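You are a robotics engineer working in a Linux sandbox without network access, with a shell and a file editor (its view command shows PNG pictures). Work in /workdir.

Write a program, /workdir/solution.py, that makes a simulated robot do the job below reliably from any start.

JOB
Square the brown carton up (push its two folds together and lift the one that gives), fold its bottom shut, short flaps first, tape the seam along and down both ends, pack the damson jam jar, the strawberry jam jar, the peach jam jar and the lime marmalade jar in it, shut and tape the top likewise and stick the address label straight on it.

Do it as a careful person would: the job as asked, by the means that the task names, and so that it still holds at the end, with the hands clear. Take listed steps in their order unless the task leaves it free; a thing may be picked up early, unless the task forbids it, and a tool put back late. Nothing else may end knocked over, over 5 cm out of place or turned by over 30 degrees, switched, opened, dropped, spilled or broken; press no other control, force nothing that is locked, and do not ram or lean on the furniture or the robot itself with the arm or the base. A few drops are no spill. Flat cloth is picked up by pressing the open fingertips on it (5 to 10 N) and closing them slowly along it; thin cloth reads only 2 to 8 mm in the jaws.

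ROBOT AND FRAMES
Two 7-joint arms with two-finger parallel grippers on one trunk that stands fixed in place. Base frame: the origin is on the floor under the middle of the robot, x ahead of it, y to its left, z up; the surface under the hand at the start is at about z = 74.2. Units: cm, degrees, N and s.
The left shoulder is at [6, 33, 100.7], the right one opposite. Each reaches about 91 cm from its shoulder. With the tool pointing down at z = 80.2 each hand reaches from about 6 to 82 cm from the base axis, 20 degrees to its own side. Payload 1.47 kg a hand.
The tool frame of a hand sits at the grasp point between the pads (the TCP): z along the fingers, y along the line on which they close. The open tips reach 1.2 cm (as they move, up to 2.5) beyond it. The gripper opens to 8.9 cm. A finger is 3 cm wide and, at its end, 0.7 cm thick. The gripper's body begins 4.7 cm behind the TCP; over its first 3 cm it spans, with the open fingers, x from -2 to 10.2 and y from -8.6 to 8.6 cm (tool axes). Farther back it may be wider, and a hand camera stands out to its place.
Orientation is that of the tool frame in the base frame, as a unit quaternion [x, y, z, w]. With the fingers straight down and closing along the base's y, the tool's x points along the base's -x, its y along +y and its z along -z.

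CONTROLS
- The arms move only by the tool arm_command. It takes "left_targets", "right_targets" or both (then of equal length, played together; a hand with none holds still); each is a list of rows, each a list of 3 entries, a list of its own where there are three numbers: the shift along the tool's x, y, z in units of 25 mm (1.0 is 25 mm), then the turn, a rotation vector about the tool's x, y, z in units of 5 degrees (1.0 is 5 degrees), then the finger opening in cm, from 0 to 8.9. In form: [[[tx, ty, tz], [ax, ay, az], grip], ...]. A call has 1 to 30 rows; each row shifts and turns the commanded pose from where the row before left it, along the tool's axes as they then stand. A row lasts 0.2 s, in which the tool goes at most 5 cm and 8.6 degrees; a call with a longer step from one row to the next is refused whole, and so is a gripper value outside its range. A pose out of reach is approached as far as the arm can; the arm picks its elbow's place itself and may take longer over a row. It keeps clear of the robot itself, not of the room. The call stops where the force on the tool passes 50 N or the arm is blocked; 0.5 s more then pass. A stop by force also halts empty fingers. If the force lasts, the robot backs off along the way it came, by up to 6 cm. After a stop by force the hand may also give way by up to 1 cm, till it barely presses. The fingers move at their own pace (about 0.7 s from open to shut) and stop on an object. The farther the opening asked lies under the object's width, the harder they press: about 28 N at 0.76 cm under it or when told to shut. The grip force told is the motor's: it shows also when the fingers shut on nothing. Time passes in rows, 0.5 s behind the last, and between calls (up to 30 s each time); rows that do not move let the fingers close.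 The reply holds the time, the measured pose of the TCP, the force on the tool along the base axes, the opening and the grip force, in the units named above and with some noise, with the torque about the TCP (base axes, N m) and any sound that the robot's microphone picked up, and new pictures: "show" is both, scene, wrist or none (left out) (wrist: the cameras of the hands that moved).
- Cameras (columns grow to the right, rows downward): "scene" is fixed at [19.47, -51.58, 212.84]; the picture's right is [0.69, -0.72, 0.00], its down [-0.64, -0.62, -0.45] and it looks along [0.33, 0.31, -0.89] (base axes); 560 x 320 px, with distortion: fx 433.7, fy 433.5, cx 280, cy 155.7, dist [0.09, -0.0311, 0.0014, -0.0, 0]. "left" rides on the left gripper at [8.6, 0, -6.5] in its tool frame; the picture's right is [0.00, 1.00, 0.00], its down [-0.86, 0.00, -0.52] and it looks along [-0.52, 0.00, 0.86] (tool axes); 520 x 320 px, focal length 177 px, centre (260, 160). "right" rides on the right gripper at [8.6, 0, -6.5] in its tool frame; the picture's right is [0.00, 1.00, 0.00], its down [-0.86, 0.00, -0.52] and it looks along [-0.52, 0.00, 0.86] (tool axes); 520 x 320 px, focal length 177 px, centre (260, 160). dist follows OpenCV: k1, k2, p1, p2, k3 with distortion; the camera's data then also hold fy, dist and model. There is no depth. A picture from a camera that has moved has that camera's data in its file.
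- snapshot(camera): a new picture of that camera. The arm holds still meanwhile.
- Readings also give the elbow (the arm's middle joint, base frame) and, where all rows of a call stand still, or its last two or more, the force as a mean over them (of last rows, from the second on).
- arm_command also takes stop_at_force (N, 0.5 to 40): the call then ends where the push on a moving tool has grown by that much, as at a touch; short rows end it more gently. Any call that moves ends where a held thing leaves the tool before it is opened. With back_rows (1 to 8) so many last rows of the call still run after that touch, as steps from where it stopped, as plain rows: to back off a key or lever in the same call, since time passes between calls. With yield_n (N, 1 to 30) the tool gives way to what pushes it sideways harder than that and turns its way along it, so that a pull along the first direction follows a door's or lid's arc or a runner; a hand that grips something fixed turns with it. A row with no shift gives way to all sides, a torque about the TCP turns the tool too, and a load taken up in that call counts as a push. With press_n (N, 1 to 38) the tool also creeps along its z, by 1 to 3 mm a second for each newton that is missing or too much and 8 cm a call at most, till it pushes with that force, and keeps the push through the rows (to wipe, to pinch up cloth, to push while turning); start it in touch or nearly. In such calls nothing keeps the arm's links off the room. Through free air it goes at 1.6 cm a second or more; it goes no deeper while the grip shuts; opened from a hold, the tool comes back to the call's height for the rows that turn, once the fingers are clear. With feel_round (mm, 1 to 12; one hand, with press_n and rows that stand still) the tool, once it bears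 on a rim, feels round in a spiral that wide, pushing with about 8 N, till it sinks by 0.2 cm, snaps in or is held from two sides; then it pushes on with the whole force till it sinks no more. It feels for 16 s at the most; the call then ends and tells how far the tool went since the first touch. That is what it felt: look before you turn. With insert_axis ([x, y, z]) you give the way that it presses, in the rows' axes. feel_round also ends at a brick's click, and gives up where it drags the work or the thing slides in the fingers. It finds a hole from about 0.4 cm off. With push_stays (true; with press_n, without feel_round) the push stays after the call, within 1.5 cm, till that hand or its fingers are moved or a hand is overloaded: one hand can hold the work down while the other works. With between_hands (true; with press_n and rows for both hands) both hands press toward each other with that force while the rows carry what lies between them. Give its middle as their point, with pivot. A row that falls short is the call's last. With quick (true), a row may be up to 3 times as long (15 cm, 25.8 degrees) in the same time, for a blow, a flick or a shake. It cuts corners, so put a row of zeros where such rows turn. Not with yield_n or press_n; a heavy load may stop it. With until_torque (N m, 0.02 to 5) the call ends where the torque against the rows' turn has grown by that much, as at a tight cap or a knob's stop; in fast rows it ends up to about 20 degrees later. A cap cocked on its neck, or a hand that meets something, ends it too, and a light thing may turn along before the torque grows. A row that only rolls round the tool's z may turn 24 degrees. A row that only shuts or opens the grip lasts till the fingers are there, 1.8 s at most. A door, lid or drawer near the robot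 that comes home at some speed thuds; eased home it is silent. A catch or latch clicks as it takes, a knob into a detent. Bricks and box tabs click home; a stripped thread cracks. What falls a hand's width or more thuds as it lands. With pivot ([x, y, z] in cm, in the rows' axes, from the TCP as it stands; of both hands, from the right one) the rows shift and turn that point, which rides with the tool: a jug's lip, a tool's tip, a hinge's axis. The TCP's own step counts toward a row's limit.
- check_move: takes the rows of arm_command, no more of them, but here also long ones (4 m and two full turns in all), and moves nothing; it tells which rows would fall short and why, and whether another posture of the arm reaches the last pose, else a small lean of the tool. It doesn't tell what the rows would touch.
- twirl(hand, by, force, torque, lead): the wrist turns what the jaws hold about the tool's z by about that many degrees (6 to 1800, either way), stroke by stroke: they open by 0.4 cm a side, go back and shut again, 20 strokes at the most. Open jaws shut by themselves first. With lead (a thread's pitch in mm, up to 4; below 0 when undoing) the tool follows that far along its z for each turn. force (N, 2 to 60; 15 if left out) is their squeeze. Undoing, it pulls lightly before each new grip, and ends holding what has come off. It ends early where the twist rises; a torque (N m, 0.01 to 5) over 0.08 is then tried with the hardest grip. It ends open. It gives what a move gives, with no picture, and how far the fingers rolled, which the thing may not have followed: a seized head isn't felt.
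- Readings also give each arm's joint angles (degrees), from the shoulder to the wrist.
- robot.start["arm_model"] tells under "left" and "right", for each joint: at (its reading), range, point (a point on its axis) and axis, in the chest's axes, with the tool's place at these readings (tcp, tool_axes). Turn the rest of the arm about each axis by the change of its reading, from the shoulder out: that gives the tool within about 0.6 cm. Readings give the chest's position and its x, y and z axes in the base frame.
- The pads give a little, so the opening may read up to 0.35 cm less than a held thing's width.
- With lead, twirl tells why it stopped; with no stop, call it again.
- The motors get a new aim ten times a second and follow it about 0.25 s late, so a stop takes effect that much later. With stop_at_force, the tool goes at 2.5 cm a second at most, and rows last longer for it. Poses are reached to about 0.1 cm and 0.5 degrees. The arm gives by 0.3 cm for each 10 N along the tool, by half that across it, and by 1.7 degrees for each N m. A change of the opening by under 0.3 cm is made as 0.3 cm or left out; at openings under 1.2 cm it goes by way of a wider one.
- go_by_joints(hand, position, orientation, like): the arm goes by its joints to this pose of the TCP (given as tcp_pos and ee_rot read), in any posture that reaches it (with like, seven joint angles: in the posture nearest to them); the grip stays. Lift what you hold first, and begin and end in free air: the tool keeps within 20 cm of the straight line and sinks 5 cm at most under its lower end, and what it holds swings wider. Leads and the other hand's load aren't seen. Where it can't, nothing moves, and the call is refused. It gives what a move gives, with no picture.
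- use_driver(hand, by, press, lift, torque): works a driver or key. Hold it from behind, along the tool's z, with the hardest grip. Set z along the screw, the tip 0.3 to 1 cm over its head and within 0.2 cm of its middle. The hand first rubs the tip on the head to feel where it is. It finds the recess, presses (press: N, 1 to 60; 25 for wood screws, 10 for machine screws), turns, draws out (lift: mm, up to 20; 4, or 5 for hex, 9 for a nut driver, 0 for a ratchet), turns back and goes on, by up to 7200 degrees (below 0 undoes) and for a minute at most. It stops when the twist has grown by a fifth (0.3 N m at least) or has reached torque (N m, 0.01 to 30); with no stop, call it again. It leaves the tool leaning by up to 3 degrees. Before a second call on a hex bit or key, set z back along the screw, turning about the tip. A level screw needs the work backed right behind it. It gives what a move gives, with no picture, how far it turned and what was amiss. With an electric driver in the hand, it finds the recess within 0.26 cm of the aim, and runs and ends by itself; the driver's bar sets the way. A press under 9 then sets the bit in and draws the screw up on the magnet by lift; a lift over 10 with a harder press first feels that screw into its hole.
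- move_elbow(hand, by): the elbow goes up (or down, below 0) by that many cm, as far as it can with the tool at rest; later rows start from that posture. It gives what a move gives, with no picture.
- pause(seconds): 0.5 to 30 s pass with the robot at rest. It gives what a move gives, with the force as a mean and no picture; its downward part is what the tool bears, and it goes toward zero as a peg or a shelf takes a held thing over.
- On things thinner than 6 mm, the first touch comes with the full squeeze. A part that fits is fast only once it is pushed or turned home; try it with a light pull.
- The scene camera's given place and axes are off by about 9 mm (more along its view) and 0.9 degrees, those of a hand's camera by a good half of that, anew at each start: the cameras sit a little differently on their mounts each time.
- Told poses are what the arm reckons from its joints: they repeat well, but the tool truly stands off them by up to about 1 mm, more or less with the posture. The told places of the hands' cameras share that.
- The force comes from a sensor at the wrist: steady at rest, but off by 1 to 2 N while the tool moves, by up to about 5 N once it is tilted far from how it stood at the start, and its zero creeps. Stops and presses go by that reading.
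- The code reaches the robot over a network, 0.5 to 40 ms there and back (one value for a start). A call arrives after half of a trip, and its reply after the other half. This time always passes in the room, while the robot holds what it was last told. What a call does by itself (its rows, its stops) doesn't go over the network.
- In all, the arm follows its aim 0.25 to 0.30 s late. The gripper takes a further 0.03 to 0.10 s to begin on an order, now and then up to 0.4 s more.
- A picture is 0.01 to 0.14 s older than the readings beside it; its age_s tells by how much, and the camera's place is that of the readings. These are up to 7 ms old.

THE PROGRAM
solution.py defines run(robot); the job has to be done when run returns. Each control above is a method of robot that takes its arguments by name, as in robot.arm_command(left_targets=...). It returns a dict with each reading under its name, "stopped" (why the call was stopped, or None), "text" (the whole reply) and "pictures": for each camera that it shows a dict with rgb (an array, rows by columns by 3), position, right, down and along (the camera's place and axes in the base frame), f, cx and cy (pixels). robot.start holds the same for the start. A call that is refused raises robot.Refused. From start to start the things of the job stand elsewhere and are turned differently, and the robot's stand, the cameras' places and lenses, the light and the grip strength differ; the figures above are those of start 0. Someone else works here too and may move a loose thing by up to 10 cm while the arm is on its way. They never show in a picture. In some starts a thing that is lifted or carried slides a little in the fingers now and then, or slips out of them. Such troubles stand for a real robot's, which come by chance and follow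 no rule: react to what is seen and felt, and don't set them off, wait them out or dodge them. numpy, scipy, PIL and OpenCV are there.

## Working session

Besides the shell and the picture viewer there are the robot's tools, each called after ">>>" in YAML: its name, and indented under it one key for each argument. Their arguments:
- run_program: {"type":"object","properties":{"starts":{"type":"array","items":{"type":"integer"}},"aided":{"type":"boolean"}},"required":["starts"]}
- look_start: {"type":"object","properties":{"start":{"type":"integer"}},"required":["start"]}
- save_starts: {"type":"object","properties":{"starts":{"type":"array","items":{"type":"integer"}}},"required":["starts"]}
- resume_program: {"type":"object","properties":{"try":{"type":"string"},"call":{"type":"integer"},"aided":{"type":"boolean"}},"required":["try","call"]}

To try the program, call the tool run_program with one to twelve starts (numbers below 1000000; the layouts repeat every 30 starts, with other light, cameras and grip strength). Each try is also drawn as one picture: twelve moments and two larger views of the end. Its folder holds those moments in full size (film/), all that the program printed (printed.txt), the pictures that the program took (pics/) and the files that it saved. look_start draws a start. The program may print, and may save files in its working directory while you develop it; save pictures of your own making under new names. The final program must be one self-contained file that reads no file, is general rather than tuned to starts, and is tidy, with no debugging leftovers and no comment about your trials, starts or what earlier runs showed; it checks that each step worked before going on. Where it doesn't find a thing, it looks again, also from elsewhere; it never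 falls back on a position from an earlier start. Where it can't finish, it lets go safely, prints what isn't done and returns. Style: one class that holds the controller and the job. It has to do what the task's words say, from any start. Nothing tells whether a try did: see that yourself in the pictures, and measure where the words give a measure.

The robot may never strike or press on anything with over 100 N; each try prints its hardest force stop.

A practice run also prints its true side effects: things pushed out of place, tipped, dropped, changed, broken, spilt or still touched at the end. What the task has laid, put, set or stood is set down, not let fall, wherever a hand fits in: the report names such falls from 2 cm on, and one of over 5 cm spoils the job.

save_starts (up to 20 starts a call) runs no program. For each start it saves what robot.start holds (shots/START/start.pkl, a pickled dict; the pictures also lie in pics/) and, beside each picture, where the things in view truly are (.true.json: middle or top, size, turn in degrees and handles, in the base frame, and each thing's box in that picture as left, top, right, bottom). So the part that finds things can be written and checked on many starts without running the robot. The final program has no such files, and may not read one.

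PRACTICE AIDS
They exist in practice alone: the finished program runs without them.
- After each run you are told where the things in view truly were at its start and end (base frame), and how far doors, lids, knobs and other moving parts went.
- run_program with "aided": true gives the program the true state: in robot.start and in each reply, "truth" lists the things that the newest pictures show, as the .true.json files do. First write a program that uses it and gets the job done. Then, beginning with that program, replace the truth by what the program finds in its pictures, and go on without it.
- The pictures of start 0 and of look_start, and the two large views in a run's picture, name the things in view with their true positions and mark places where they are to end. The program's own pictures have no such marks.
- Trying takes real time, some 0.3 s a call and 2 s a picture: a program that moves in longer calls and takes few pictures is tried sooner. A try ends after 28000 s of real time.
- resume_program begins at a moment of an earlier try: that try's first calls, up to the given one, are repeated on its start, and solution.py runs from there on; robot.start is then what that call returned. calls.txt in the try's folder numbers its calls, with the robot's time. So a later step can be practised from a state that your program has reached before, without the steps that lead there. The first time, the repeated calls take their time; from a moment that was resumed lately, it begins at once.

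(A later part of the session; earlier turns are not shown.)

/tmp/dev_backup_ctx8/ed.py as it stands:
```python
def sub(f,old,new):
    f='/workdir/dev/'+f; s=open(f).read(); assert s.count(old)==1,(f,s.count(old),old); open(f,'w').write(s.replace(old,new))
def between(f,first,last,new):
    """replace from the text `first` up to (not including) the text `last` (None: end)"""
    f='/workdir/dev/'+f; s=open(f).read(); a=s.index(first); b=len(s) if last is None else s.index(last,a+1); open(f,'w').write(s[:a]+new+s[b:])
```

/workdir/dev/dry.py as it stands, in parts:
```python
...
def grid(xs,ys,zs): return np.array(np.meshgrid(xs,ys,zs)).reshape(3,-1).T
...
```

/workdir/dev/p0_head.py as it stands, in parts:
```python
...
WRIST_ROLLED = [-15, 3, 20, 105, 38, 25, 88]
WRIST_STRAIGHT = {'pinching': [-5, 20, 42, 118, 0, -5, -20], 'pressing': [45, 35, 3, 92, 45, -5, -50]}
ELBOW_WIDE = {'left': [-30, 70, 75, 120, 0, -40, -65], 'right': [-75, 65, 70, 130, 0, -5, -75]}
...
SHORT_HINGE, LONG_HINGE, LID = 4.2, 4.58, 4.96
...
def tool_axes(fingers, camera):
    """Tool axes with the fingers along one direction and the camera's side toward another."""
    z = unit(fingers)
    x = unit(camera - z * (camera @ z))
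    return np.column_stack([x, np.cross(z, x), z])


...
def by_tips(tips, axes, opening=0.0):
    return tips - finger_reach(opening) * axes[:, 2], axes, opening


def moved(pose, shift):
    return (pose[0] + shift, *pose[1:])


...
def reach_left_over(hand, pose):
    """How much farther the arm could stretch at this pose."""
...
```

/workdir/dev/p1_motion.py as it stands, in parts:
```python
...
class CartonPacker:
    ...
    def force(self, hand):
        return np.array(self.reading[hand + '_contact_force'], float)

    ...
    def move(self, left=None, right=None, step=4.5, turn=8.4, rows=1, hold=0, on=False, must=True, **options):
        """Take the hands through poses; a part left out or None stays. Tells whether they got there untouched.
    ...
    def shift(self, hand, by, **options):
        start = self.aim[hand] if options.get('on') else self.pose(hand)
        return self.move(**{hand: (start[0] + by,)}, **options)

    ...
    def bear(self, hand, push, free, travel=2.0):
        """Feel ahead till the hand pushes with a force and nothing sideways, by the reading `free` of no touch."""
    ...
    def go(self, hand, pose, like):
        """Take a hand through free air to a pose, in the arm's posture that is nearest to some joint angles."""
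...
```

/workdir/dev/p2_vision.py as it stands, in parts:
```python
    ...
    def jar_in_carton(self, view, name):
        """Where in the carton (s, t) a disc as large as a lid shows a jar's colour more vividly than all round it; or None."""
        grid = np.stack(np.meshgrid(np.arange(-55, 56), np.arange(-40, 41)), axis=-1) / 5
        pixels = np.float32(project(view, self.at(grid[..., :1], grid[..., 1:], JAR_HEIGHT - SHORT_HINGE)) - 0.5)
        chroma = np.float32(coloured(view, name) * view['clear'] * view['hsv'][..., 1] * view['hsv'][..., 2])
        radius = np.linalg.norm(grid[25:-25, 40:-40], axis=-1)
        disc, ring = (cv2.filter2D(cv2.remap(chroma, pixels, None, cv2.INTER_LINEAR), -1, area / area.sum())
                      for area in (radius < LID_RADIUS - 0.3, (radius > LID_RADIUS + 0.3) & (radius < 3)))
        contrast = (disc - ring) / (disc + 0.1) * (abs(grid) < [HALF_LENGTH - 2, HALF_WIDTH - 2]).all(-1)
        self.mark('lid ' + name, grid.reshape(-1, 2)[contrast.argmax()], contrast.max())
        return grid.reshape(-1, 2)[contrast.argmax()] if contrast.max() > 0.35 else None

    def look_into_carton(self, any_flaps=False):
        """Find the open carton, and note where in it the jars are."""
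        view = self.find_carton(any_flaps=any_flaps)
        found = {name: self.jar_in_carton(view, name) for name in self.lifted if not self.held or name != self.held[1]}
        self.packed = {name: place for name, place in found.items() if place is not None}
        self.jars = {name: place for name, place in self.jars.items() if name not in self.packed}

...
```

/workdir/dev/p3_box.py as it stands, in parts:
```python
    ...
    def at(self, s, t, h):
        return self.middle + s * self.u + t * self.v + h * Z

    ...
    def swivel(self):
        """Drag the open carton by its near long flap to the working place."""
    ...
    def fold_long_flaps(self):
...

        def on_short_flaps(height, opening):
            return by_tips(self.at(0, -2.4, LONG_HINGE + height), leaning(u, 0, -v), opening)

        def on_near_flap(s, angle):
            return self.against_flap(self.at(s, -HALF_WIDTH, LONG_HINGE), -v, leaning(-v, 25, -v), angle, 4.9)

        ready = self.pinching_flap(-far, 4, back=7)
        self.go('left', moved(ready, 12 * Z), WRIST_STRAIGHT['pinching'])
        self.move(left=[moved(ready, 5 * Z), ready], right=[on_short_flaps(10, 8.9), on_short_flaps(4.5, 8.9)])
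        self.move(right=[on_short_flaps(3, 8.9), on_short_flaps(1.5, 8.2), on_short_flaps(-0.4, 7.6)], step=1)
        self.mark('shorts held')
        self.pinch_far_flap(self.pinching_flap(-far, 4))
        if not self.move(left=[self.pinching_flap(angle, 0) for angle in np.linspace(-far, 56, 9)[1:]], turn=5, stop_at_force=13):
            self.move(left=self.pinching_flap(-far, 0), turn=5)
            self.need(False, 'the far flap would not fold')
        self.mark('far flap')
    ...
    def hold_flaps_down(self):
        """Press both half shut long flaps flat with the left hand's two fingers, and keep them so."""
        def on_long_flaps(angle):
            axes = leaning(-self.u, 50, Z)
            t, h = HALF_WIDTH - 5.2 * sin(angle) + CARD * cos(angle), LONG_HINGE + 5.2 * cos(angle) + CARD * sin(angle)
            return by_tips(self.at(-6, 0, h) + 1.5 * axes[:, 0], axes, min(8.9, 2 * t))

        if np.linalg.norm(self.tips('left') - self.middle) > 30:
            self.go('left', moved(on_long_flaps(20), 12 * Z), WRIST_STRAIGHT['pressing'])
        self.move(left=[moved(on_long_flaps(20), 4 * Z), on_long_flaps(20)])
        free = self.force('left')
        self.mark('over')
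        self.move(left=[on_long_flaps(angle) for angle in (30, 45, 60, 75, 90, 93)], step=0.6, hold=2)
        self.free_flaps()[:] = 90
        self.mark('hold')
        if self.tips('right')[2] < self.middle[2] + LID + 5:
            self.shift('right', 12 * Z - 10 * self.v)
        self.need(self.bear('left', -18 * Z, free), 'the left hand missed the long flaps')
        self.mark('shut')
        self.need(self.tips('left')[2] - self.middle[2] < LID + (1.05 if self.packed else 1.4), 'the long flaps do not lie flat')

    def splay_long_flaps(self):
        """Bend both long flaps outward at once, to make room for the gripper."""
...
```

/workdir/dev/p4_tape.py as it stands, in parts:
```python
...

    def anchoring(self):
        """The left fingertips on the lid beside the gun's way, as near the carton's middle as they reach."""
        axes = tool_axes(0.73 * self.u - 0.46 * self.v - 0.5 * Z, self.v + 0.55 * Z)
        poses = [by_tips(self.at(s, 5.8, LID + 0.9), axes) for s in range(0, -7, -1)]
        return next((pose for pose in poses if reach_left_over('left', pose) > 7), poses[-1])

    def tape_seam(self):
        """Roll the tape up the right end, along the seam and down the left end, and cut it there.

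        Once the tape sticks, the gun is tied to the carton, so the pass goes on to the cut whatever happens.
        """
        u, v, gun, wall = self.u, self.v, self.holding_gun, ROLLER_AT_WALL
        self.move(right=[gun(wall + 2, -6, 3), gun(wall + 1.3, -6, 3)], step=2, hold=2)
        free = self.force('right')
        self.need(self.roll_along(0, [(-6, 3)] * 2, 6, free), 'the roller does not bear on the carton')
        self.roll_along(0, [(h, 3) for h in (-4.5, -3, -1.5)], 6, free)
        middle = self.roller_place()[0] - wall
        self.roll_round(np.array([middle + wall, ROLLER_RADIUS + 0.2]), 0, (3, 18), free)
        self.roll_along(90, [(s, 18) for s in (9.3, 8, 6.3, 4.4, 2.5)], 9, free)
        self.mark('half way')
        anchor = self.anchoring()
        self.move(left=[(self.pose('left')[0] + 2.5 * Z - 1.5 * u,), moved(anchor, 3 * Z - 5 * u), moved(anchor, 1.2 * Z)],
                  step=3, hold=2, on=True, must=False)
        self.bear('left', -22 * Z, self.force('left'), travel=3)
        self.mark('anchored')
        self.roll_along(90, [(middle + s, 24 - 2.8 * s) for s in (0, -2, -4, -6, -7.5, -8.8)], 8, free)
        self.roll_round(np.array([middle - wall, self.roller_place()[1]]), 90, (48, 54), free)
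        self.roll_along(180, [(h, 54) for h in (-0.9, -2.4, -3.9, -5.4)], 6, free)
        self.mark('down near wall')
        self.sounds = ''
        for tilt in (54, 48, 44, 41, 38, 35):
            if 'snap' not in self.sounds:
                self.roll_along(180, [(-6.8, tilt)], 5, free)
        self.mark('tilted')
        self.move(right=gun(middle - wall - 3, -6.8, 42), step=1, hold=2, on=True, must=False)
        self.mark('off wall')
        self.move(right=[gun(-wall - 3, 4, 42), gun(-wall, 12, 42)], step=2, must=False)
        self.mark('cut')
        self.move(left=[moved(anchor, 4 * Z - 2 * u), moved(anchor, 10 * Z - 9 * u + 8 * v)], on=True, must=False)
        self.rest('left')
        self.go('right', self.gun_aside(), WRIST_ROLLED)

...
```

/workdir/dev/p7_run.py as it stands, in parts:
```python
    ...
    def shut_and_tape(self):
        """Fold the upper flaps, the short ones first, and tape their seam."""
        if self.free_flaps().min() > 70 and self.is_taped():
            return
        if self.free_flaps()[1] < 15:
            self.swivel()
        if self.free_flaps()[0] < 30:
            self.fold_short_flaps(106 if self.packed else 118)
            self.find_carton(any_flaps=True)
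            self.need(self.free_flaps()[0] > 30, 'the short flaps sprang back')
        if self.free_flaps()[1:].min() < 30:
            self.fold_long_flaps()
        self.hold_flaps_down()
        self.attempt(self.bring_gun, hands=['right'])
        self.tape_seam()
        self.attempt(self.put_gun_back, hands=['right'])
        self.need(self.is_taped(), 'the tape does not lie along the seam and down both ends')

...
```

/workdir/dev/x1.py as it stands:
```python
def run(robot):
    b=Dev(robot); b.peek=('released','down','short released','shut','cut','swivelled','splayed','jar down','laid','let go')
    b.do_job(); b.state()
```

```bash
cd /workdir && for R in runs/06[678]_*; do echo $R; grep -E " (shut|anchored) L" $R/log.txt | sed -E 's/ R\[.*//' ; done; cat dev/study9.py | head -60
```

```text
runs/066_start62
99 shut L[-5.0,-0.2,5.9] F[2.1,1.1,16.9] w3.6 [84,37,-36,99,91,3,-67]
143 anchored L[-0.1,5.9,5.5] F[-0.2,-1.0,19.6] w0.0 [57,40,-30,89,105,43,-35]
runs/066_start63
112 shut L[-5.0,-0.2,5.9] F[0.2,2.0,18.1] w3.7 [43,34,11,84,130,-15,-129]
154 anchored L[-0.2,5.8,5.5] F[0.8,2.8,20.5] w0.0 [7,79,83,39,137,-41,-146]
runs/066_start64
114 shut L[-4.9,-0.2,6.0] F[-0.5,1.1,17.4] w3.6 [63,24,-14,118,34,-14,-19]
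158 anchored L[-0.0,5.9,5.6] F[-0.1,-1.1,20.7] w0.0 [-19,52,67,110,24,-8,-2]
runs/066_start65
125 shut L[-5.0,-0.1,5.9] F[1.1,0.2,17.4] w3.6 [25,41,44,90,86,-30,-97]
167 anchored L[-0.0,5.9,5.5] F[-1.6,-0.1,21.3] w0.0 [7,82,93,43,122,-42,-137]
runs/066_start67
100 shut L[-4.9,-0.2,5.9] F[1.0,-1.0,16.0] w3.6 [48,32,9,91,105,-16,-99]
144 anchored L[-0.0,5.9,5.5] F[1.7,-2.6,19.9] w0.0 [-1,72,77,59,134,-29,-130]
runs/066_start68
98 shut L[-4.9,-0.2,6.0] F[0.2,-3.1,16.3] w3.6 [39,34,22,91,97,-20,-98]
140 anchored L[-0.1,5.8,5.4] F[-1.9,-4.2,18.6] w0.0 [1,77,84,54,128,-35,-133]
runs/066_start72
100 shut L[-4.9,-0.1,6.0] F[0.9,0.1,17.1] w3.7 [26,37,39,95,84,-29,-89]
143 anchored L[0.0,5.9,5.6] F[-0.3,-0.2,18.9] w0.0 [-4,77,87,63,118,-33,-121]
runs/066_start88
110 shut L[-5.0,-0.3,5.9] F[1.7,-0.5,16.2] w3.7 [47,43,2,86,21,-1,-23]
157 anchored L[-1.1,5.9,5.5] F[-1.4,-2.0,19.3] w0.0 [22,60,27,58,46,28,-11]
runs/067_start39
113 shut L[-4.9,-0.1,5.9] F[1.6,-0.7,15.9] w3.6 [72,37,-23,93,83,3,-67]
161 anchored L[0.1,5.9,5.5] F[-1.3,-1.6,20.4] w0.0 [49,47,-21,76,97,44,-30]
373 shut L[-5.1,-0.5,6.4] F[0.7,-1.6,19.7] w3.7 [38,41,18,98,50,-15,-56]
427 anchored L[-1.5,7.1,2.9] F[1.5,3.9,8.0] w0.0 [12,60,30,72,58,30,-32]
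runs/067_start40
108 shut L[-4.9,-0.1,5.9] F[2.6,0.6,17.7] w3.6 [20,27,40,116,69,-33,-63]
153 anchored L[-0.0,5.9,5.5] F[1.7,-0.1,20.7] w0.0 [-27,55,76,118,40,-18,-17]
464 shut L[-5.0,-0.1,5.6] F[2.2,-0.4,21.0] w3.7 [-104,-33,137,129,-23,-31,40]
509 anchored L[-0.2,5.8,5.3] F[-0.1,-0.2,21.1] w0.0 [-144,-56,148,89,-67,-63,127]
runs/067_start41
113 shut L[-5.1,-0.2,5.8] F[2.2,0.5,17.6] w3.6 [62,36,-13,93,73,0,-63]
159 anchored L[-0.2,5.8,5.4] F[2.7,-1.3,20.5] w0.0 [40,46,-10,75,89,40,-30]
runs/067_start44
125 shut L[-4.9,-0.2,5.8] F[-0.1,-0.8,18.0] w3.7 [62,22,-17,123,15,-16,-2]
170 anchored L[-0.0,5.8,5.5] F[-0.1,-1.9,21.6] w0.0 [-22,54,64,112,-3,-8,22]
399 shut L[-5.1,0.1,5.5] F[-0.4,-1.2,24.0] w3.7 [93,44,-52,107,129,14,-94]
444 anchored L[-0.3,5.9,5.1] F[-2.8,-3.2,21.7] w0.0 [57,43,-38,100,116,54,-46]
runs/067_start46
105 shut L[-5.0,-0.3,5.9] F[0.6,-0.2,15.6] w3.6 [16,45,53,90,82,-35,-100]
176 anchored L[-0.0,5.8,5.5] F[-0.1,-1.2,19.7] w0.0 [5,83,96,41,118,-44,-137]
248 shut L[-5.1,0.1,5.9] F[0.1,0.4,18.5] w3.5 [27,30,19,98,-89,18,91]
293 anchored L[-0.1,6.0,5.5] F[1.5,-0.3,19.0] w0.0 [15,49,13,78,-94,-25,141]
569 shut L[-5.0,-0.2,5.6] F[2.5,1.2,17.5] w3.6 [10,54,59,102,58,-37,-85]
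692 shut L[-5.0,-0.1,5.6] F[0.4,0.9,16.0] w3.3 [43,35,0,115,-4,-22,1]
836 shut L[-5.0,0.0,5.6] F[0.4,0.0,14.7] w3.5 [47,35,-4,114,-9,-21,9]
909 anchored L[-0.3,5.8,5.2] F[0.0,-0.7,19.9] w0.0 [-13,73,64,94,-21,4,21]
runs/067_start47
112 shut L[-5.1,-0.1,5.9] F[-0.5,0.4,19.4] w3.7 [79,37,-35,97,90,6,-69]
159 anchored L[-0.2,5.8,5.5] F[-0.6,-0.7,21.6] w0.0 [53,43,-30,85,103,46,-32]
447 shut L[-5.1,-0.1,5.6] F[1.8,-1.8,21.0] w3.6 [70,52,-39,84,105,34,-92]
493 anchored L[-6.3,5.8,5.2] F[0.4,-0.6,21.0] w0.0 [38,68,-30,51,95,73,-33]
runs/068_start39
112 shut L[-4.9,-0.4,5.8] F[1.9,0.1,17.1] w3.6 [36,44,26,70,125,-21,-136]
158 anchored L[-4.4,5.8,5.5] F[0.4,-0.2,0.0] w0.0 [9,78,77,37,146,-42,-150]
runs/068_start41
118 shut L[-5.1,-0.2,5.7] F[2.8,0.4,18.9] w3.6 [24,50,46,72,101,-30,-125]
164 anchored L[-5.1,5.9,5.7] F[0.8,-0.2,1.4] w0.0 [6,81,90,39,130,-45,-144]
runs/068_start46
111 shut L[-5.0,-0.2,5.9] F[0.2,-0.1,17.1] w3.7 [43,37,10,78,136,-16,-136]
158 anchored L[-1.1,6.0,5.5] F[1.8,-1.1,18.4] w0.0 [6,78,78,39,144,-39,-148]
489 shut L[-5.0,-0.1,5.6] F[0.6,0.7,16.6] w3.6 [68,40,-21,93,126,3,-110]
536 anchored L[-0.0,5.9,5.2] F[0.6,0.2,19.6] w0.0 [32,45,0,85,96,37,-45]
runs/068_start47
117 shut L[-4.9,-0.2,5.9] F[0.5,-0.4,15.9] w3.6 [43,37,10,78,136,-16,-137]
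165 anchored L[-1.1,5.8,5.5] F[1.2,-0.3,21.9] w0.0 [5,78,78,40,143,-39,-147]
422 shut L[-4.9,-0.2,5.6] F[-0.6,0.2,16.9] w3.6 [66,42,-18,88,125,0,-108]
469 anchored L[-0.1,5.9,5.2] F[0.9,-0.9,18.9] w0.0 [26,47,10,83,92,29,-45]
runs/068_start48
112 shut L[-4.9,-0.1,6.0] F[-0.2,-1.4,15.4] w3.6 [70,42,-22,86,73,6,-59]
159 anchored L[-3.0,5.9,5.6] F[0.7,-0.7,19.1] w0.0 [47,47,-16,74,92,44,-29]
462 shut L[-5.0,0.0,5.7] F[-0.6,-0.0,16.9] w3.6 [65,44,-15,86,108,2,-96]
508 anchored L[-0.0,5.8,5.4] F[-1.0,-1.4,19.2] w0.0 [39,54,-6,71,92,40,-36]
runs/068_start51
112 shut L[-5.0,-0.2,5.9] F[-0.8,0.7,17.5] w3.6 [57,26,-15,116,-2,-12,11]
157 anchored L[-0.1,5.9,5.6] F[-2.5,-0.6,21.4] w0.0 [-16,57,62,103,-4,-3,21]
422 shut L[-4.9,-0.2,5.6] F[-2.3,-0.4,19.2] w3.7 [75,38,-29,98,134,4,-114]
468 anchored L[-0.0,5.9,5.3] F[-3.0,-0.5,20.8] w0.0 [34,40,-3,94,104,36,-51]
runs/068_start52
116 shut L[-4.9,-0.1,5.9] F[-0.8,0.8,16.6] w3.6 [38,40,15,74,134,-19,-137]
162 anchored L[-1.7,5.6,5.5] F[-1.1,-0.2,19.7] w0.0 [4,78,80,41,141,-39,-146]
417 shut L[-4.8,-0.3,5.6] F[0.1,0.6,14.7] w3.7 [61,40,-16,91,123,2,-111]
464 anchored L[0.0,5.7,5.2] F[-1.8,0.3,19.4] w0.0 [29,47,2,82,92,36,-44]
runs/068_start53
117 shut L[-5.0,-0.1,5.9] F[0.1,-0.2,16.7] w3.7 [51,31,-1,88,139,-13,-131]
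161 anchored L[-0.2,5.8,5.5] F[0.5,-1.0,20.7] w0.0 [-6,69,74,65,142,-27,-134]
410 shut L[-5.1,-0.1,5.6] F[1.2,0.9,15.6] w3.6 [75,39,-30,97,134,3,-112]
457 anchored L[-0.1,5.8,5.3] F[-0.5,-1.5,20.4] w0.0 [38,40,-8,93,106,38,-50]
exec(open('/workdir/dev/study6.py').read().split("if __name__=='__main__':\n    sag(45)")[0])
def swivel(q):
    P=A.fk(q)[2]; w=unit(P[5]-SH); e=P[3]-SH; e-=w*(e@w); up=unit(Z-w*(Z@w)); return np.degrees(np.arctan2(e@np.cross(up,w),e@up))
if __name__=='__main__':
  for bear in (8,20):
   for g in (44,49):
    sag(g)
    for rel in (-62,-57,-52):
        b.set_carton(SH+57*heading(bear),heading(bear+rel),'upright')
        q0=nearest(b.holding_gun(*PASS[0]),[-20+bear,15,15,90,35,45,100]); M=sorted(manifold(b.holding_gun(*PASS[0]),q0,step=0.12,N=8),key=swivel)
        out=[]
        for q in M[::2]:
            rec=[]; q2=along(q,[b.holding_gun(*p) for p in PASS[1:]],rec); m=metrics(rec)
            out.append('%3d:%s%d/%d/%d'%(swivel(q),'F' if q2[5]<0 else 'n',abs(np.degrees(q2[5])),m['lim'],m['beam']))
        print(bear,g,rel,' '.join(out))
  for run in ('068_start46','068_start47','068_start48','068_start52','068_start53','067_start40'):
    C=calls(run); L=[l for l in open('/workdir/runs/'+run+'/log.txt') if 'gun in hand' in l]; n=int(L[-1].split()[0])
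    q=np.radians([c for c in C if c['n']==n][0]['after']['right_joint angles']); print(run,js(q),'%.0f'%swivel(q),L[-1].strip())
```

```bash
cd /workdir && python3 - <<'E'
exec(open('dev/ed.py').read())
sub('p0_head.py',"WRIST_STRAIGHT = {'pinching': [-5, 20, 42, 118, 0, -5, -20], 'pressing': [45, 35, 3, 92, 45, -5, -50]}",
 "LEFT_POSTURE = {'pinching': [-5, 20, 42, 118, 0, -5, -20], 'pressing': [45, 35, 3, 92, 45, -5, -50],\n                'anchoring': [40, 40, -15, 95, 95, 42, -32]}")
sub('p3_box.py',"WRIST_STRAIGHT['pinching']","LEFT_POSTURE['pinching']")
sub('p3_box.py',"WRIST_STRAIGHT['pressing']","LEFT_POSTURE['pressing']")
between('p4_tape.py',"    def anchoring(self):","    def tape_seam(self):",'''    def anchor(self):
        """Move the left fingertips beside the gun's way, as near the carton's middle as they reach, and press the lid there."""
        u, v = self.u, self.v
        axes = tool_axes(0.73 * u - 0.46 * v - 0.5 * Z, v + 0.55 * Z)
        poses = [by_tips(self.at(s, 5.8, LID + 0.9), axes) for s in range(0, -7, -1)]
        pose = next((pose for pose in poses if reach_left_over('left', pose) > 7), poses[-1])
        way = [moved(pose, 3 * Z - 5 * u), moved(pose, 1.2 * Z)]
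        if not self.move(left=[(self.pose('left')[0] + 2.5 * Z - 1.5 * u,)] + way, step=3, hold=2, on=True, must=False):
            self.shift('left', 12 * Z - 14 * u + 10 * v, must=False)
            self.go('left', moved(pose, 20 * Z - 16 * u + 10 * v), LEFT_POSTURE['anchoring'])
            self.move(left=way, step=3, hold=2, must=False)
        self.bear('left', -22 * Z, self.force('left'), travel=3)

''')
sub('p4_tape.py','''        anchor = self.anchoring()
        self.move(left=[(self.pose('left')[0] + 2.5 * Z - 1.5 * u,), moved(anchor, 3 * Z - 5 * u), moved(anchor, 1.2 * Z)],
                  step=3, hold=2, on=True, must=False)
        self.bear('left', -22 * Z, self.force('left'), travel=3)
''','''        self.anchor()
''')
sub('p4_tape.py','''        self.move(left=[moved(anchor, 4 * Z - 2 * u), moved(anchor, 10 * Z - 9 * u + 8 * v)], on=True, must=False)
''','''        self.move(left=[(self.pose('left')[0] + by,) for by in (4.5 * Z - 2 * u, 10 * Z - 9 * u + 8 * v)], on=True, must=False)
''')
sub('p2_vision.py','''        return grid.reshape(-1, 2)[contrast.argmax()] if contrast.max() > 0.35 else None''','''        return grid.reshape(-1, 2)[contrast.argmax()] if contrast.max() > (0.73 if 'peach' in name else 0.4) else None''')
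sub('p2_vision.py','''        """Where in the carton (s, t) a disc as large as a lid shows a jar's colour more vividly than all round it; or None."""''','''        """Where in the carton (s, t) a disc as large as a lid shows a jar's colour more vividly than all round it; or None.

        Card looks faintly like peach, so that jar has to stand out more.
        """''')
sub('p7_run.py','''        self.swivel()
        self.splay_long_flaps()
        self.look_into_carton()
''','''        self.swivel()
        self.splay_long_flaps()
        self.look_into_carton(any_flaps=True)
''')
E
dev/b.sh dev/x1.py && echo ok
```

```text
ok
```

>>> run_program:
  starts: [39,41,46,52,54,55,56,57]
  aided: true

```text
start 39: the program ran to its end; ended at 1024 s after 533 calls; force stops 0; side effects: none; picture: runs/071_start39/film.png
truly, at the start (base frame, cm): brown carton middle [65.7, -24.8, 74.4], turned -92.0 degrees; damson jam jar middle [48.5, 8.6, 77.1], turned -107.0 degrees; brown carton inside top [61.7, -24.7, 81.5], turned -92.0 degrees; strawberry jam jar middle [53.1, -3.3, 77.1], turned 172.0 degrees; peach jam jar middle [57.6, 11.0, 77.1], turned 164.0 degrees; lime marmalade jar middle [62.4, 0.1, 77.1], turned -134.0 degrees; address label middle [71.0, -2.0, 81.5], turned -90.0 degrees; brown carton left bottom flap middle [58.0, -21.6, 75.0], turned to 0.0 degrees (shut 90.0, open 0.0); brown carton front bottom flap middle [57.6, -24.6, 74.4], turned to 0.0 degrees (shut 90.0, open 0.0); brown carton back bottom flap middle [57.1, -38.6, 75.3], turned to 0.0 degrees (shut 90.0, open 0.0); brown carton right bottom flap middle [57.4, -41.6, 74.6], turned to -0.0 degrees (shut 90.0, open 0.0); brown carton left wall middle [65.8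, -21.8, 75.0], turned to 2.0 degrees (shut 90.0, open 0.0); brown carton back wall middle [65.3, -38.8, 75.3], turned to 178.0 degrees (shut 90.0, open 0.0); label feeder middle [73.6, -2.0, 77.7], turned -90.0 degrees
truly, at the end (base frame, cm): brown carton middle [66.3, -20.8, 78.9], turned -45.0 degrees; address label middle [61.1, -25.6, 83.7], turned -135.0 degrees; brown carton back top flap middle [58.8, -28.5, 83.5], turned to 90.0 degrees (shut 90.0, open 0.0); brown carton left top flap middle [56.7, -21.2, 83.1], turned to 89.7 degrees (shut 90.0, open 0.0); brown carton back wall middle [56.3, -31.1, 78.9], turned to 91.1 degrees (shut 90.0, open 0.0); brown carton right top flap middle [65.9, -30.6, 83.1], turned to 89.7 degrees (shut 90.0, open 0.0); brown carton front top flap middle [63.8, -23.3, 83.5], turned to 90.0 degrees (shut 90.0, open 0.0); brown carton left wall middle [54.1, -18.7, 78.9], turned to 88.9 degrees (shut 90.0, open 0.0); brown carton right wall middle [68.5, -33.1, 78.9], turned to 88.9 degrees (shut 90.0, open 0.0)
truly, parts that move: brown carton left bottom flap turns from 90 (shut) to 0 (open) degrees: 0 at the start, 0 to 99.1 on the way, 89.7 at the end; brown carton front bottom flap turns from 90 (shut) to 0 (open) degrees: 0 at the start, -0.3 to 90.3 on the way, 90 at the end; brown carton back bottom flap turns from 90 (shut) to 0 (open) degrees: 0 at the start, 0 to 90.3 on the way, 90 at the end; brown carton right bottom flap turns from 90 (shut) to 0 (open) degrees: -0 at the start, -0 to 110.9 on the way, 89.7 at the end; brown carton left wall turns from 90 (shut) to 0 (open) degrees: 2 at the start, 2 to 135 on the way, 88.9 at the end; brown carton back wall turns from 90 (shut) to 0 (open) degrees: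 178 at the start, 45 to 178 on the way, 91.1 at the end; brown carton right wall turns from 90 (shut) to 0 (open) degrees: 2 at the start, 2 to 135 on the way, 88.9 at the end; brown carton left top flap turns from 90 (shut) to 0 (open) degrees: 0 at the start, -3.8 to 90 on the way, 89.7 at the end

start 41: the program ran to its end; ended at 1095 s after 569 calls; force stops 0; side effects: none; picture: runs/071_start41/film.png
truly, at the start (base frame, cm): brown carton middle [69.3, -24.0, 74.4], turned -77.0 degrees; damson jam jar middle [58.6, -0.4, 77.1], turned 26.0 degrees; brown carton inside top [65.5, -24.9, 81.5], turned -77.0 degrees; strawberry jam jar middle [60.3, 17.1, 77.1], turned 13.0 degrees; peach jam jar middle [71.0, 18.0, 77.1], turned -95.0 degrees; lime marmalade jar middle [58.6, 8.1, 77.1], turned 110.0 degrees; address label middle [71.2, 2.6, 81.5], turned -87.0 degrees; brown carton left bottom flap middle [61.1, -22.8, 75.0], turned to 0.0 degrees (shut 90.0, open 0.0); brown carton front bottom flap middle [61.4, -25.9, 74.4], turned to 0.0 degrees (shut 90.0, open 0.0); brown carton left wall middle [68.6, -21.1, 75.0], turned to 2.0 degrees (shut 90.0, open 0.0); brown carton back bottom flap middle [64.6, -39.5, 75.3], turned to 0.0 degrees (shut 90.0, open 0.0)
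truly, at the end (base frame, cm): brown carton middle [68.0, -14.8, 78.9], turned -40.0 degrees; address label middle [63.1, -20.3, 83.7], turned -130.0 degrees; brown carton back top flap middle [61.0, -23.0, 83.5], turned to 90.0 degrees (shut 90.0, open 0.0); brown carton back wall middle [58.7, -25.8, 78.9], turned to 89.8 degrees (shut 90.0, open 0.0); brown carton left top flap middle [58.3, -16.0, 83.1], turned to 89.7 degrees (shut 90.0, open 0.0); brown carton right top flap middle [68.4, -24.5, 83.1], turned to 89.7 degrees (shut 90.0, open 0.0); brown carton front top flap middle [65.7, -17.5, 83.5], turned to 90.0 degrees (shut 90.0, open 0.0); brown carton left wall middle [55.6, -13.7, 78.9], turned to 90.2 degrees (shut 90.0, open 0.0); brown carton right wall middle [71.1, -26.9, 78.9], turned to 90.2 degrees (shut 90.0, open 0.0)
truly, parts that move: brown carton left bottom flap turns from 90 (shut) to 0 (open) degrees: 0 at the start, 0 to 99.8 on the way, 89.7 at the end; brown carton front bottom flap turns from 90 (shut) to 0 (open) degrees: 0 at the start, -0.1 to 90.3 on the way, 90 at the end; brown carton left wall turns from 90 (shut) to 0 (open) degrees: 2 at the start, 2 to 135 on the way, 90.2 at the end; brown carton back bottom flap turns from 90 (shut) to 0 (open) degrees: 0 at the start, 0 to 90.3 on the way, 90 at the end; brown carton left top flap turns from 90 (shut) to 0 (open) degrees: 0 at the start, -2.6 to 90 on the way, 89.7 at the end; brown carton front top flap turns from 90 (shut) to 0 (open) degrees: 0 at the start, -62.4 to 90.3 on the way, 90 at the end; brown carton back wall turns from 90 (shut) to 0 (open) degrees: 178 at the start, 45 to 178 on the way, 89.8 at the end; brown carton back top flap turns from 90 (shut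) to 0 (open) degrees: 0 at the start, -59.9 to 90.3 on the way, 90 at the end

start 46: the program ran to its end; ended at 1112 s after 579 calls; force stops 2, the hardest at 50 N; side effects: none; picture: runs/071_start46/film.png
truly, at the start (base frame, cm): damson jam jar middle [53.1, 16.0, 77.1], turned -105.0 degrees; brown carton inside top [57.6, -20.1, 81.5], turned -90.0 degrees; strawberry jam jar middle [52.6, 4.3, 77.1], turned 130.0 degrees; peach jam jar middle [65.0, 18.1, 77.1], turned 14.0 degrees; lime marmalade jar middle [63.2, 5.2, 77.1], turned 116.0 degrees; address label middle [75.2, 8.2, 81.5], turned -85.0 degrees; brown carton left bottom flap middle [53.8, -17.0, 75.0], turned to 0.0 degrees (shut 90.0, open 0.0); brown carton front bottom flap middle [53.4, -20.0, 74.4], turned to 0.0 degrees (shut 90.0, open 0.0); brown carton left wall middle [61.6, -17.1, 75.0], turned to 2.0 degrees (shut 90.0, open 0.0); brown carton back bottom flap middle [53.3, -34.0, 75.3], turned to 0.0 degrees (shut 90.0, open 0.0); brown carton back wall middle [61.5, -34.1, 75.3], turned to 178.0 degrees (shut 90.0, open 0.0); brown carton left top flap middle [69.3, -17.1, 75.0], turned to 0.0 degrees (shut 90.0, open 0.0); brown carton front top flap middle [69.7, -20.2, 74.4], turned to 0.0 degrees (shut 90.0, open 0.0); brown carton back top flap middle [69.6, -34.1, 75.3], turned to 0.0 degrees (shut 90.0, open 0.0)
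truly, at the end (base frame, cm): brown carton middle [66.2, -15.0, 78.9], turned -41.0 degrees; address label middle [61.4, -20.4, 83.7], turned -131.0 degrees; brown carton back top flap middle [59.3, -23.2, 83.5], turned to 90.0 degrees (shut 90.0, open 0.0); brown carton back wall middle [56.9, -25.9, 78.9], turned to 91.0 degrees (shut 90.0, open 0.0); brown carton left top flap middle [56.6, -16.0, 83.1], turned to 89.7 degrees (shut 90.0, open 0.0); brown carton front top flap middle [63.9, -17.6, 83.5], turned to 90.0 degrees (shut 90.0, open 0.0); brown carton left wall middle [53.9, -13.7, 78.9], turned to 89.0 degrees (shut 90.0, open 0.0)
truly, parts that move: brown carton left bottom flap turns from 90 (shut) to 0 (open) degrees: 0 at the start, 0 to 99.8 on the way, 89.7 at the end; brown carton front bottom flap turns from 90 (shut) to 0 (open) degrees: 0 at the start, -0.1 to 90.3 on the way, 90 at the end; brown carton left wall turns from 90 (shut) to 0 (open) degrees: 2 at the start, 2 to 135 on the way, 89 at the end; brown carton back bottom flap turns from 90 (shut) to 0 (open) degrees: 0 at the start, -1.6 to 90.3 on the way, 90 at the end; brown carton back wall turns from 90 (shut) to 0 (open) degrees: 178 at the start, 45 to 178 on the way, 91 at the end; brown carton left top flap turns from 90 (shut) to 0 (open) degrees: 0 at the start, -2.7 to 90 on the way, 89.7 at the end; brown carton front top flap turns from 90 (shut) to 0 (open) degrees: 0 at the start, -63 to 90.3 on the way, 90 at the end; brown carton back top flap turns from 90 (shut) to 0 (open) degrees: 0 at the start, -60.4 to 90.3 on the way, 90 at the end

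start 52: the program ran to its end; ended at 1091 s after 571 calls; force stops 0; side effects: none; picture: runs/071_start52/film.png
truly, at the start (base frame, cm): brown carton middle [70.9, -18.2, 74.4], turned -107.0 degrees; damson jam jar middle [60.3, 21.1, 77.1], turned 140.0 degrees; brown carton inside top [67.1, -17.1, 81.5], turned -107.0 degrees; strawberry jam jar middle [60.4, 8.1, 77.1], turned -168.0 degrees; peach jam jar middle [70.6, 21.1, 77.1], turned -137.0 degrees; lime marmalade jar middle [68.1, 4.4, 77.1], turned 112.0 degrees; address label middle [81.0, 8.0, 81.5], turned -90.0 degrees; brown carton back bottom flap middle [59.1, -29.3, 75.3], turned to 0.0 degrees (shut 90.0, open 0.0); brown carton front bottom flap middle [63.1, -15.9, 74.4], turned to 0.0 degrees (shut 90.0, open 0.0); brown carton left bottom flap middle [64.4, -13.1, 75.0], turned to 0.0 degrees (shut 90.0, open 0.0); brown carton right bottom flap middle [58.6, -32.2, 74.6], turned to -0.0 degrees (shut 90.0, open 0.0); brown carton back wall middle [66.8, -31.6, 75.3], turned to 178.0 degrees (shut 90.0, open 0.0); brown carton left wall middle [71.8, -15.3, 75.0], turned to 2.0 degrees (shut 90.0, open 0.0)
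truly, at the end (base frame, cm): brown carton middle [68.1, -14.3, 78.9], turned -41.0 degrees; address label middle [63.4, -19.7, 83.7], turned -130.0 degrees; brown carton back top flap middle [61.3, -22.7, 83.5], turned to 90.0 degrees (shut 90.0, open 0.0); brown carton back wall middle [59.0, -25.4, 78.9], turned to 91.4 degrees (shut 90.0, open 0.0); brown carton left top flap middle [58.6, -15.5, 83.1], turned to 89.7 degrees (shut 90.0, open 0.0); brown carton right top flap middle [68.5, -24.3, 83.1], turned to 89.7 degrees (shut 90.0, open 0.0); brown carton front top flap middle [65.8, -17.0, 83.5], turned to 90.0 degrees (shut 90.0, open 0.0); brown carton left wall middle [55.9, -13.2, 78.9], turned to 88.6 degrees (shut 90.0, open 0.0); brown carton right wall middle [71.2, -26.6, 78.9], turned to 88.6 degrees (shut 90.0, open 0.0)
truly, parts that move: brown carton back bottom flap turns from 90 (shut) to 0 (open) degrees: 0 at the start, 0 to 90.3 on the way, 90 at the end; brown carton front bottom flap turns from 90 (shut) to 0 (open) degrees: 0 at the start, -0.1 to 90.3 on the way, 90 at the end; brown carton left bottom flap turns from 90 (shut) to 0 (open) degrees: 0 at the start, 0 to 102.1 on the way, 89.7 at the end; brown carton right bottom flap turns from 90 (shut) to 0 (open) degrees: -0 at the start, -0 to 103.5 on the way, 89.7 at the end; brown carton back wall turns from 90 (shut) to 0 (open) degrees: 178 at the start, 45.4 to 178 on the way, 91.4 at the end; brown carton left wall turns from 90 (shut) to 0 (open) degrees: 2 at the start, 2 to 134.6 on the way, 88.6 at the end; brown carton left top flap turns from 90 (shut) to 0 (open) degrees: 0 at the start, -4 to 90 on the way, 89.7 at the end; brown carton front top flap turns from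 90 (shut) to 0 (open) degrees: 0 at the start, -62.5 to 90.3 on the way, 90 at the end

start 54: the program ran to its end; ended at 1113 s after 585 calls; force stops 0; side effects: none; picture: runs/071_start54/film.png
truly, at the start (base frame, cm): brown carton middle [62.3, -6.5, 74.4], turned -84.0 degrees; damson jam jar middle [54.4, 28.8, 77.1], turned -106.0 degrees; brown carton inside top [58.3, -6.9, 81.5], turned -84.0 degrees; strawberry jam jar middle [51.2, 10.3, 77.2], turned -150.0 degrees; peach jam jar middle [64.7, 31.6, 77.1], turned -54.0 degrees; lime marmalade jar middle [64.0, 13.5, 77.1], turned -90.0 degrees; address label middle [76.0, 18.0, 81.5], turned -90.0 degrees; brown carton back bottom flap middle [55.5, -21.2, 75.3], turned to 0.0 degrees (shut 90.0, open 0.0); brown carton left bottom flap middle [54.3, -4.2, 75.0], turned to 0.0 degrees (shut 90.0, open 0.0); brown carton front bottom flap middle [54.2, -7.3, 74.4], turned to 0.0 degrees (shut 90.0, open 0.0); brown carton left wall middle [62.0, -3.5, 75.0], turned to 2.0 degrees (shut 90.0, open 0.0); brown carton back wall middle [63.6, -20.4, 75.3], turned to 178.0 degrees (shut 90.0, open 0.0)
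truly, at the end (base frame, cm): brown carton middle [62.8, -8.0, 78.9], turned -34.0 degrees; address label middle [58.5, -13.9, 83.7], turned -126.0 degrees; brown carton back top flap middle [57.0, -17.1, 83.5], turned to 90.0 degrees (shut 90.0, open 0.0); brown carton back wall middle [55.0, -20.0, 78.9], turned to 91.6 degrees (shut 90.0, open 0.0); brown carton right top flap middle [64.3, -17.8, 83.1], turned to 89.7 degrees (shut 90.0, open 0.0); brown carton left top flap middle [53.5, -10.2, 83.1], turned to 89.7 degrees (shut 90.0, open 0.0); brown carton front top flap middle [60.8, -10.9, 83.5], turned to 90.0 degrees (shut 90.0, open 0.0); brown carton left wall middle [50.5, -8.2, 78.9], turned to 88.4 degrees (shut 90.0, open 0.0)
truly, parts that move: brown carton back bottom flap turns from 90 (shut) to 0 (open) degrees: 0 at the start, 0 to 90.3 on the way, 90 at the end; brown carton left bottom flap turns from 90 (shut) to 0 (open) degrees: 0 at the start, 0 to 103.6 on the way, 89.7 at the end; brown carton front bottom flap turns from 90 (shut) to 0 (open) degrees: 0 at the start, -0.1 to 90.3 on the way, 90 at the end; brown carton left wall turns from 90 (shut) to 0 (open) degrees: 2 at the start, 2 to 135 on the way, 88.4 at the end; brown carton back wall turns from 90 (shut) to 0 (open) degrees: 178 at the start, 45 to 178 on the way, 91.6 at the end; brown carton back top flap turns from 90 (shut) to 0 (open) degrees: 0 at the start, -61.2 to 90.3 on the way, 90 at the end; brown carton left top flap turns from 90 (shut) to 0 (open) degrees: 0 at the start, -2.9 to 90 on the way, 89.7 at the end; brown carton front top flap turns from 90 (shut) to 0 (open) degrees: 0 at the start, -62.5 to 90.3 on the way, 90 at the end

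start 55: the program ran to its end; ended at 934 s after 548 calls; force stops 0; side effects: none; picture: runs/071_start55/film.png
truly, at the start (base frame, cm): brown carton middle [63.8, -7.4, 74.4], turned -106.0 degrees; damson jam jar middle [54.3, 12.7, 77.1], turned -138.0 degrees; brown carton inside top [60.0, -6.3, 81.5], turned -106.0 degrees; strawberry jam jar middle [66.8, 30.8, 77.1], turned -143.0 degrees; peach jam jar middle [55.2, 21.5, 77.1], turned -79.0 degrees; lime marmalade jar middle [63.9, 15.2, 77.1], turned -143.0 degrees; address label middle [75.0, 19.0, 81.5], turned -90.0 degrees; brown carton back bottom flap middle [52.2, -18.7, 75.3], turned to 0.0 degrees (shut 90.0, open 0.0); brown carton front bottom flap middle [56.0, -5.2, 74.4], turned to 0.0 degrees (shut 90.0, open 0.0); brown carton back wall middle [60.1, -20.9, 75.3], turned to 178.0 degrees (shut 90.0, open 0.0); brown carton left bottom flap middle [57.2, -2.4, 75.0], turned to 0.0 degrees (shut 90.0, open 0.0); brown carton left wall middle [64.6, -4.5, 75.0], turned to 2.0 degrees (shut 90.0, open 0.0); brown carton back top flap middle [67.9, -23.0, 75.3], turned to 0.0 degrees (shut 90.0, open 0.0); label feeder middle [77.6, 18.9, 77.7], turned -90.0 degrees; brown carton front top flap middle [71.7, -9.6, 74.4], turned to 0.0 degrees (shut 90.0, open 0.0); brown carton left top flap middle [72.1, -6.6, 75.0], turned to 0.0 degrees (shut 90.0, open 0.0)
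truly, at the end (base frame, cm): brown carton middle [62.6, -6.1, 78.9], turned -32.0 degrees; damson jam jar middle [56.6, -7.5, 78.0], turned -132.0 degrees; brown carton inside top [58.8, -12.2, 75.0], turned -32.0 degrees; strawberry jam jar middle [64.5, -12.3, 78.0], turned -113.0 degrees; peach jam jar middle [61.5, -17.6, 78.0], turned -78.0 degrees; lime marmalade jar middle [53.8, -12.4, 78.0], turned -156.0 degrees; address label middle [75.0, 19.0, 81.5], turned -90.0 degrees; brown carton back top flap middle [54.1, -20.1, 86.5], turned to -34.0 degrees (shut 90.0, open 0.0); brown carton right top flap middle [67.6, -17.7, 86.7], turned to -1.4 degrees (shut 90.0, open 0.0); brown carton left top flap middle [50.2, -6.8, 86.7], turned to -1.4 degrees (shut 90.0, open 0.0); brown carton back wall middle [55.2, -18.4, 78.9], turned to 91.0 degrees (shut 90.0, open 0.0)
truly, parts that move: brown carton back bottom flap turns from 90 (shut) to 0 (open) degrees: 0 at the start, -1.6 to 90.3 on the way, 90 at the end; brown carton front bottom flap turns from 90 (shut) to 0 (open) degrees: 0 at the start, -0.2 to 90.3 on the way, 90 at the end; brown carton back wall turns from 90 (shut) to 0 (open) degrees: 178 at the start, 45.1 to 178 on the way, 91 at the end; brown carton left bottom flap turns from 90 (shut) to 0 (open) degrees: 0 at the start, 0 to 101.9 on the way, 89.7 at the end; brown carton left wall turns from 90 (shut) to 0 (open) degrees: 2 at the start, 2 to 134.9 on the way, 89 at the end; brown carton back top flap turns from 90 (shut) to 0 (open) degrees: 0 at the start, -61.5 to 2.1 on the way, -34 at the end; brown carton front top flap turns from 90 (shut) to 0 (open) degrees: 0 at the start, -62.5 to 2.3 on the way, -27.2 at the end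; brown carton left top flap turns from 90 (shut) to 0 (open) degrees: 0 at the start, -3.4 to 0 on the way, -1.4 at the end
Stopped because the lime marmalade jar is not to be seen standing on the table. Not done: packing the lime marmalade jar, shutting and taping its top, sticking the label on.

start 56: the program ran to its end; ended at 1090 s after 573 calls; force stops 0; side effects: none; picture: runs/071_start56/film.png
truly, at the start (base frame, cm): damson jam jar middle [53.5, 23.1, 77.1], turned -109.0 degrees; brown carton inside top [61.0, -11.0, 81.5], turned -90.0 degrees; strawberry jam jar middle [66.5, 17.0, 77.1], turned 94.0 degrees; peach jam jar middle [69.4, 24.0, 77.1], turned -108.0 degrees; lime marmalade jar middle [55.0, 6.7, 77.1], turned -114.0 degrees; address label middle [76.0, 13.0, 81.5], turned -90.0 degrees; brown carton back bottom flap middle [56.9, -25.0, 75.3], turned to 0.0 degrees (shut 90.0, open 0.0); brown carton front bottom flap middle [56.9, -11.0, 74.4], turned to 0.0 degrees (shut 90.0, open 0.0); brown carton left bottom flap middle [57.3, -8.0, 75.0], turned to 0.0 degrees (shut 90.0, open 0.0); brown carton back wall middle [65.0, -25.0, 75.3], turned to 178.0 degrees (shut 90.0, open 0.0); brown carton left wall middle [65.0, -8.0, 75.0], turned to 2.0 degrees (shut 90.0, open 0.0); brown carton back top flap middle [73.1, -25.0, 75.3], turned to 0.0 degrees (shut 90.0, open 0.0); brown carton left top flap middle [72.7, -8.0, 75.0], turned to 0.0 degrees (shut 90.0, open 0.0); brown carton front top flap middle [73.1, -11.0, 74.4], turned to 0.0 degrees (shut 90.0, open 0.0)
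truly, at the end (base frame, cm): brown carton middle [65.3, -12.3, 78.9], turned -38.0 degrees; address label middle [60.5, -17.6, 83.7], turned -129.0 degrees; brown carton back top flap middle [58.8, -20.9, 83.5], turned to 90.0 degrees (shut 90.0, open 0.0); brown carton back wall middle [56.6, -23.7, 78.9], turned to 91.0 degrees (shut 90.0, open 0.0); brown carton left top flap middle [55.8, -13.9, 83.1], turned to 89.7 degrees (shut 90.0, open 0.0); brown carton right top flap middle [66.1, -22.2, 83.1], turned to 89.7 degrees (shut 90.0, open 0.0); brown carton front top flap middle [63.1, -15.1, 83.5], turned to 90.0 degrees (shut 90.0, open 0.0); brown carton left wall middle [52.9, -11.7, 78.9], turned to 89.0 degrees (shut 90.0, open 0.0); brown carton right wall middle [68.9, -24.3, 78.9], turned to 89.0 degrees (shut 90.0, open 0.0)
truly, parts that move: brown carton back bottom flap turns from 90 (shut) to 0 (open) degrees: 0 at the start, -0.1 to 90.3 on the way, 90 at the end; brown carton front bottom flap turns from 90 (shut) to 0 (open) degrees: 0 at the start, -0.1 to 90.3 on the way, 90 at the end; brown carton left bottom flap turns from 90 (shut) to 0 (open) degrees: 0 at the start, 0 to 103.1 on the way, 89.7 at the end; brown carton back wall turns from 90 (shut) to 0 (open) degrees: 178 at the start, 45 to 178 on the way, 91 at the end; brown carton left wall turns from 90 (shut) to 0 (open) degrees: 2 at the start, 2 to 135 on the way, 89 at the end; brown carton back top flap turns from 90 (shut) to 0 (open) degrees: 0 at the start, -60.9 to 90.3 on the way, 90 at the end; brown carton left top flap turns from 90 (shut) to 0 (open) degrees: 0 at the start, -3.7 to 90 on the way, 89.7 at the end; brown carton front top flap turns from 90 (shut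) to 0 (open) degrees: 0 at the start, -62.9 to 90.3 on the way, 90 at the end

start 57: the program ran to its end; ended at 948 s after 558 calls; force stops 0; side effects: none; picture: runs/071_start57/film.png
truly, at the start (base frame, cm): damson jam jar middle [66.8, 30.5, 77.1], turned 35.0 degrees; brown carton inside top [60.3, -8.9, 81.5], turned -88.0 degrees; strawberry jam jar middle [54.2, 24.4, 77.1], turned 105.0 degrees; peach jam jar middle [66.3, 16.6, 77.1], turned 141.0 degrees; lime marmalade jar middle [58.2, 16.0, 77.1], turned 169.0 degrees; address label middle [76.0, 18.0, 81.5], turned -90.0 degrees; brown carton left bottom flap middle [56.5, -6.0, 75.0], turned to 0.0 degrees (shut 90.0, open 0.0); brown carton front bottom flap middle [56.2, -9.0, 74.4], turned to 0.0 degrees (shut 90.0, open 0.0); brown carton left wall middle [64.2, -5.7, 75.0], turned to 2.0 degrees (shut 90.0, open 0.0); brown carton back bottom flap middle [56.6, -23.0, 75.3], turned to 0.0 degrees (shut 90.0, open 0.0); brown carton back wall middle [64.7, -22.7, 75.3], turned to 178.0 degrees (shut 90.0, open 0.0); brown carton left top flap middle [71.9, -5.5, 75.0], turned to 0.0 degrees (shut 90.0, open 0.0); brown carton front top flap middle [72.4, -8.5, 74.4], turned to 0.0 degrees (shut 90.0, open 0.0); brown carton back top flap middle [72.8, -22.5, 75.3], turned to 0.0 degrees (shut 90.0, open 0.0)
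truly, at the end (base frame, cm): brown carton middle [62.3, -6.6, 78.9], turned -29.0 degrees; damson jam jar middle [56.7, -8.4, 78.0], turned 95.0 degrees; brown carton inside top [58.8, -12.9, 75.0], turned -29.0 degrees; strawberry jam jar middle [64.6, -12.9, 78.0], turned 70.0 degrees; peach jam jar middle [61.8, -17.5, 78.0], turned 51.0 degrees; lime marmalade jar middle [53.8, -13.0, 78.0], turned 170.0 degrees; address label middle [76.0, 18.0, 81.5], turned -90.0 degrees; brown carton back top flap middle [54.5, -21.0, 86.5], turned to -34.0 degrees (shut 90.0, open 0.0); brown carton left top flap middle [49.9, -7.9, 86.7], turned to -1.3 degrees (shut 90.0, open 0.0); brown carton right top flap middle [67.9, -17.9, 86.7], turned to -1.4 degrees (shut 90.0, open 0.0); brown carton back wall middle [55.5, -19.2, 78.9], turned to 90.8 degrees (shut 90.0, open 0.0); brown carton front top flap middle [63.2, -4.8, 86.5], turned to -33.7 degrees (shut 90.0, open 0.0)
truly, parts that move: brown carton left bottom flap turns from 90 (shut) to 0 (open) degrees: 0 at the start, 0 to 101.8 on the way, 89.6 at the end; brown carton front bottom flap turns from 90 (shut) to 0 (open) degrees: 0 at the start, -0.1 to 90.3 on the way, 90 at the end; brown carton left wall turns from 90 (shut) to 0 (open) degrees: 2 at the start, 2 to 135 on the way, 89.2 at the end; brown carton back bottom flap turns from 90 (shut) to 0 (open) degrees: 0 at the start, -0.4 to 90.3 on the way, 89.9 at the end; brown carton back wall turns from 90 (shut) to 0 (open) degrees: 178 at the start, 45 to 178 on the way, 90.8 at the end; brown carton left top flap turns from 90 (shut) to 0 (open) degrees: 0 at the start, -3.4 to 0 on the way, -1.3 at the end; brown carton front top flap turns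 from 90 (shut) to 0 (open) degrees: 0 at the start, -62.6 to 1.2 on the way, -33.7 at the end; brown carton back top flap turns from 90 (shut) to 0 (open) degrees: 0 at the start, -61.4 to 2.2 on the way, -34 at the end
Stopped because the lime marmalade jar is not to be seen standing on the table. Not done: packing the lime marmalade jar, shutting and taping its top, sticking the label on.
```

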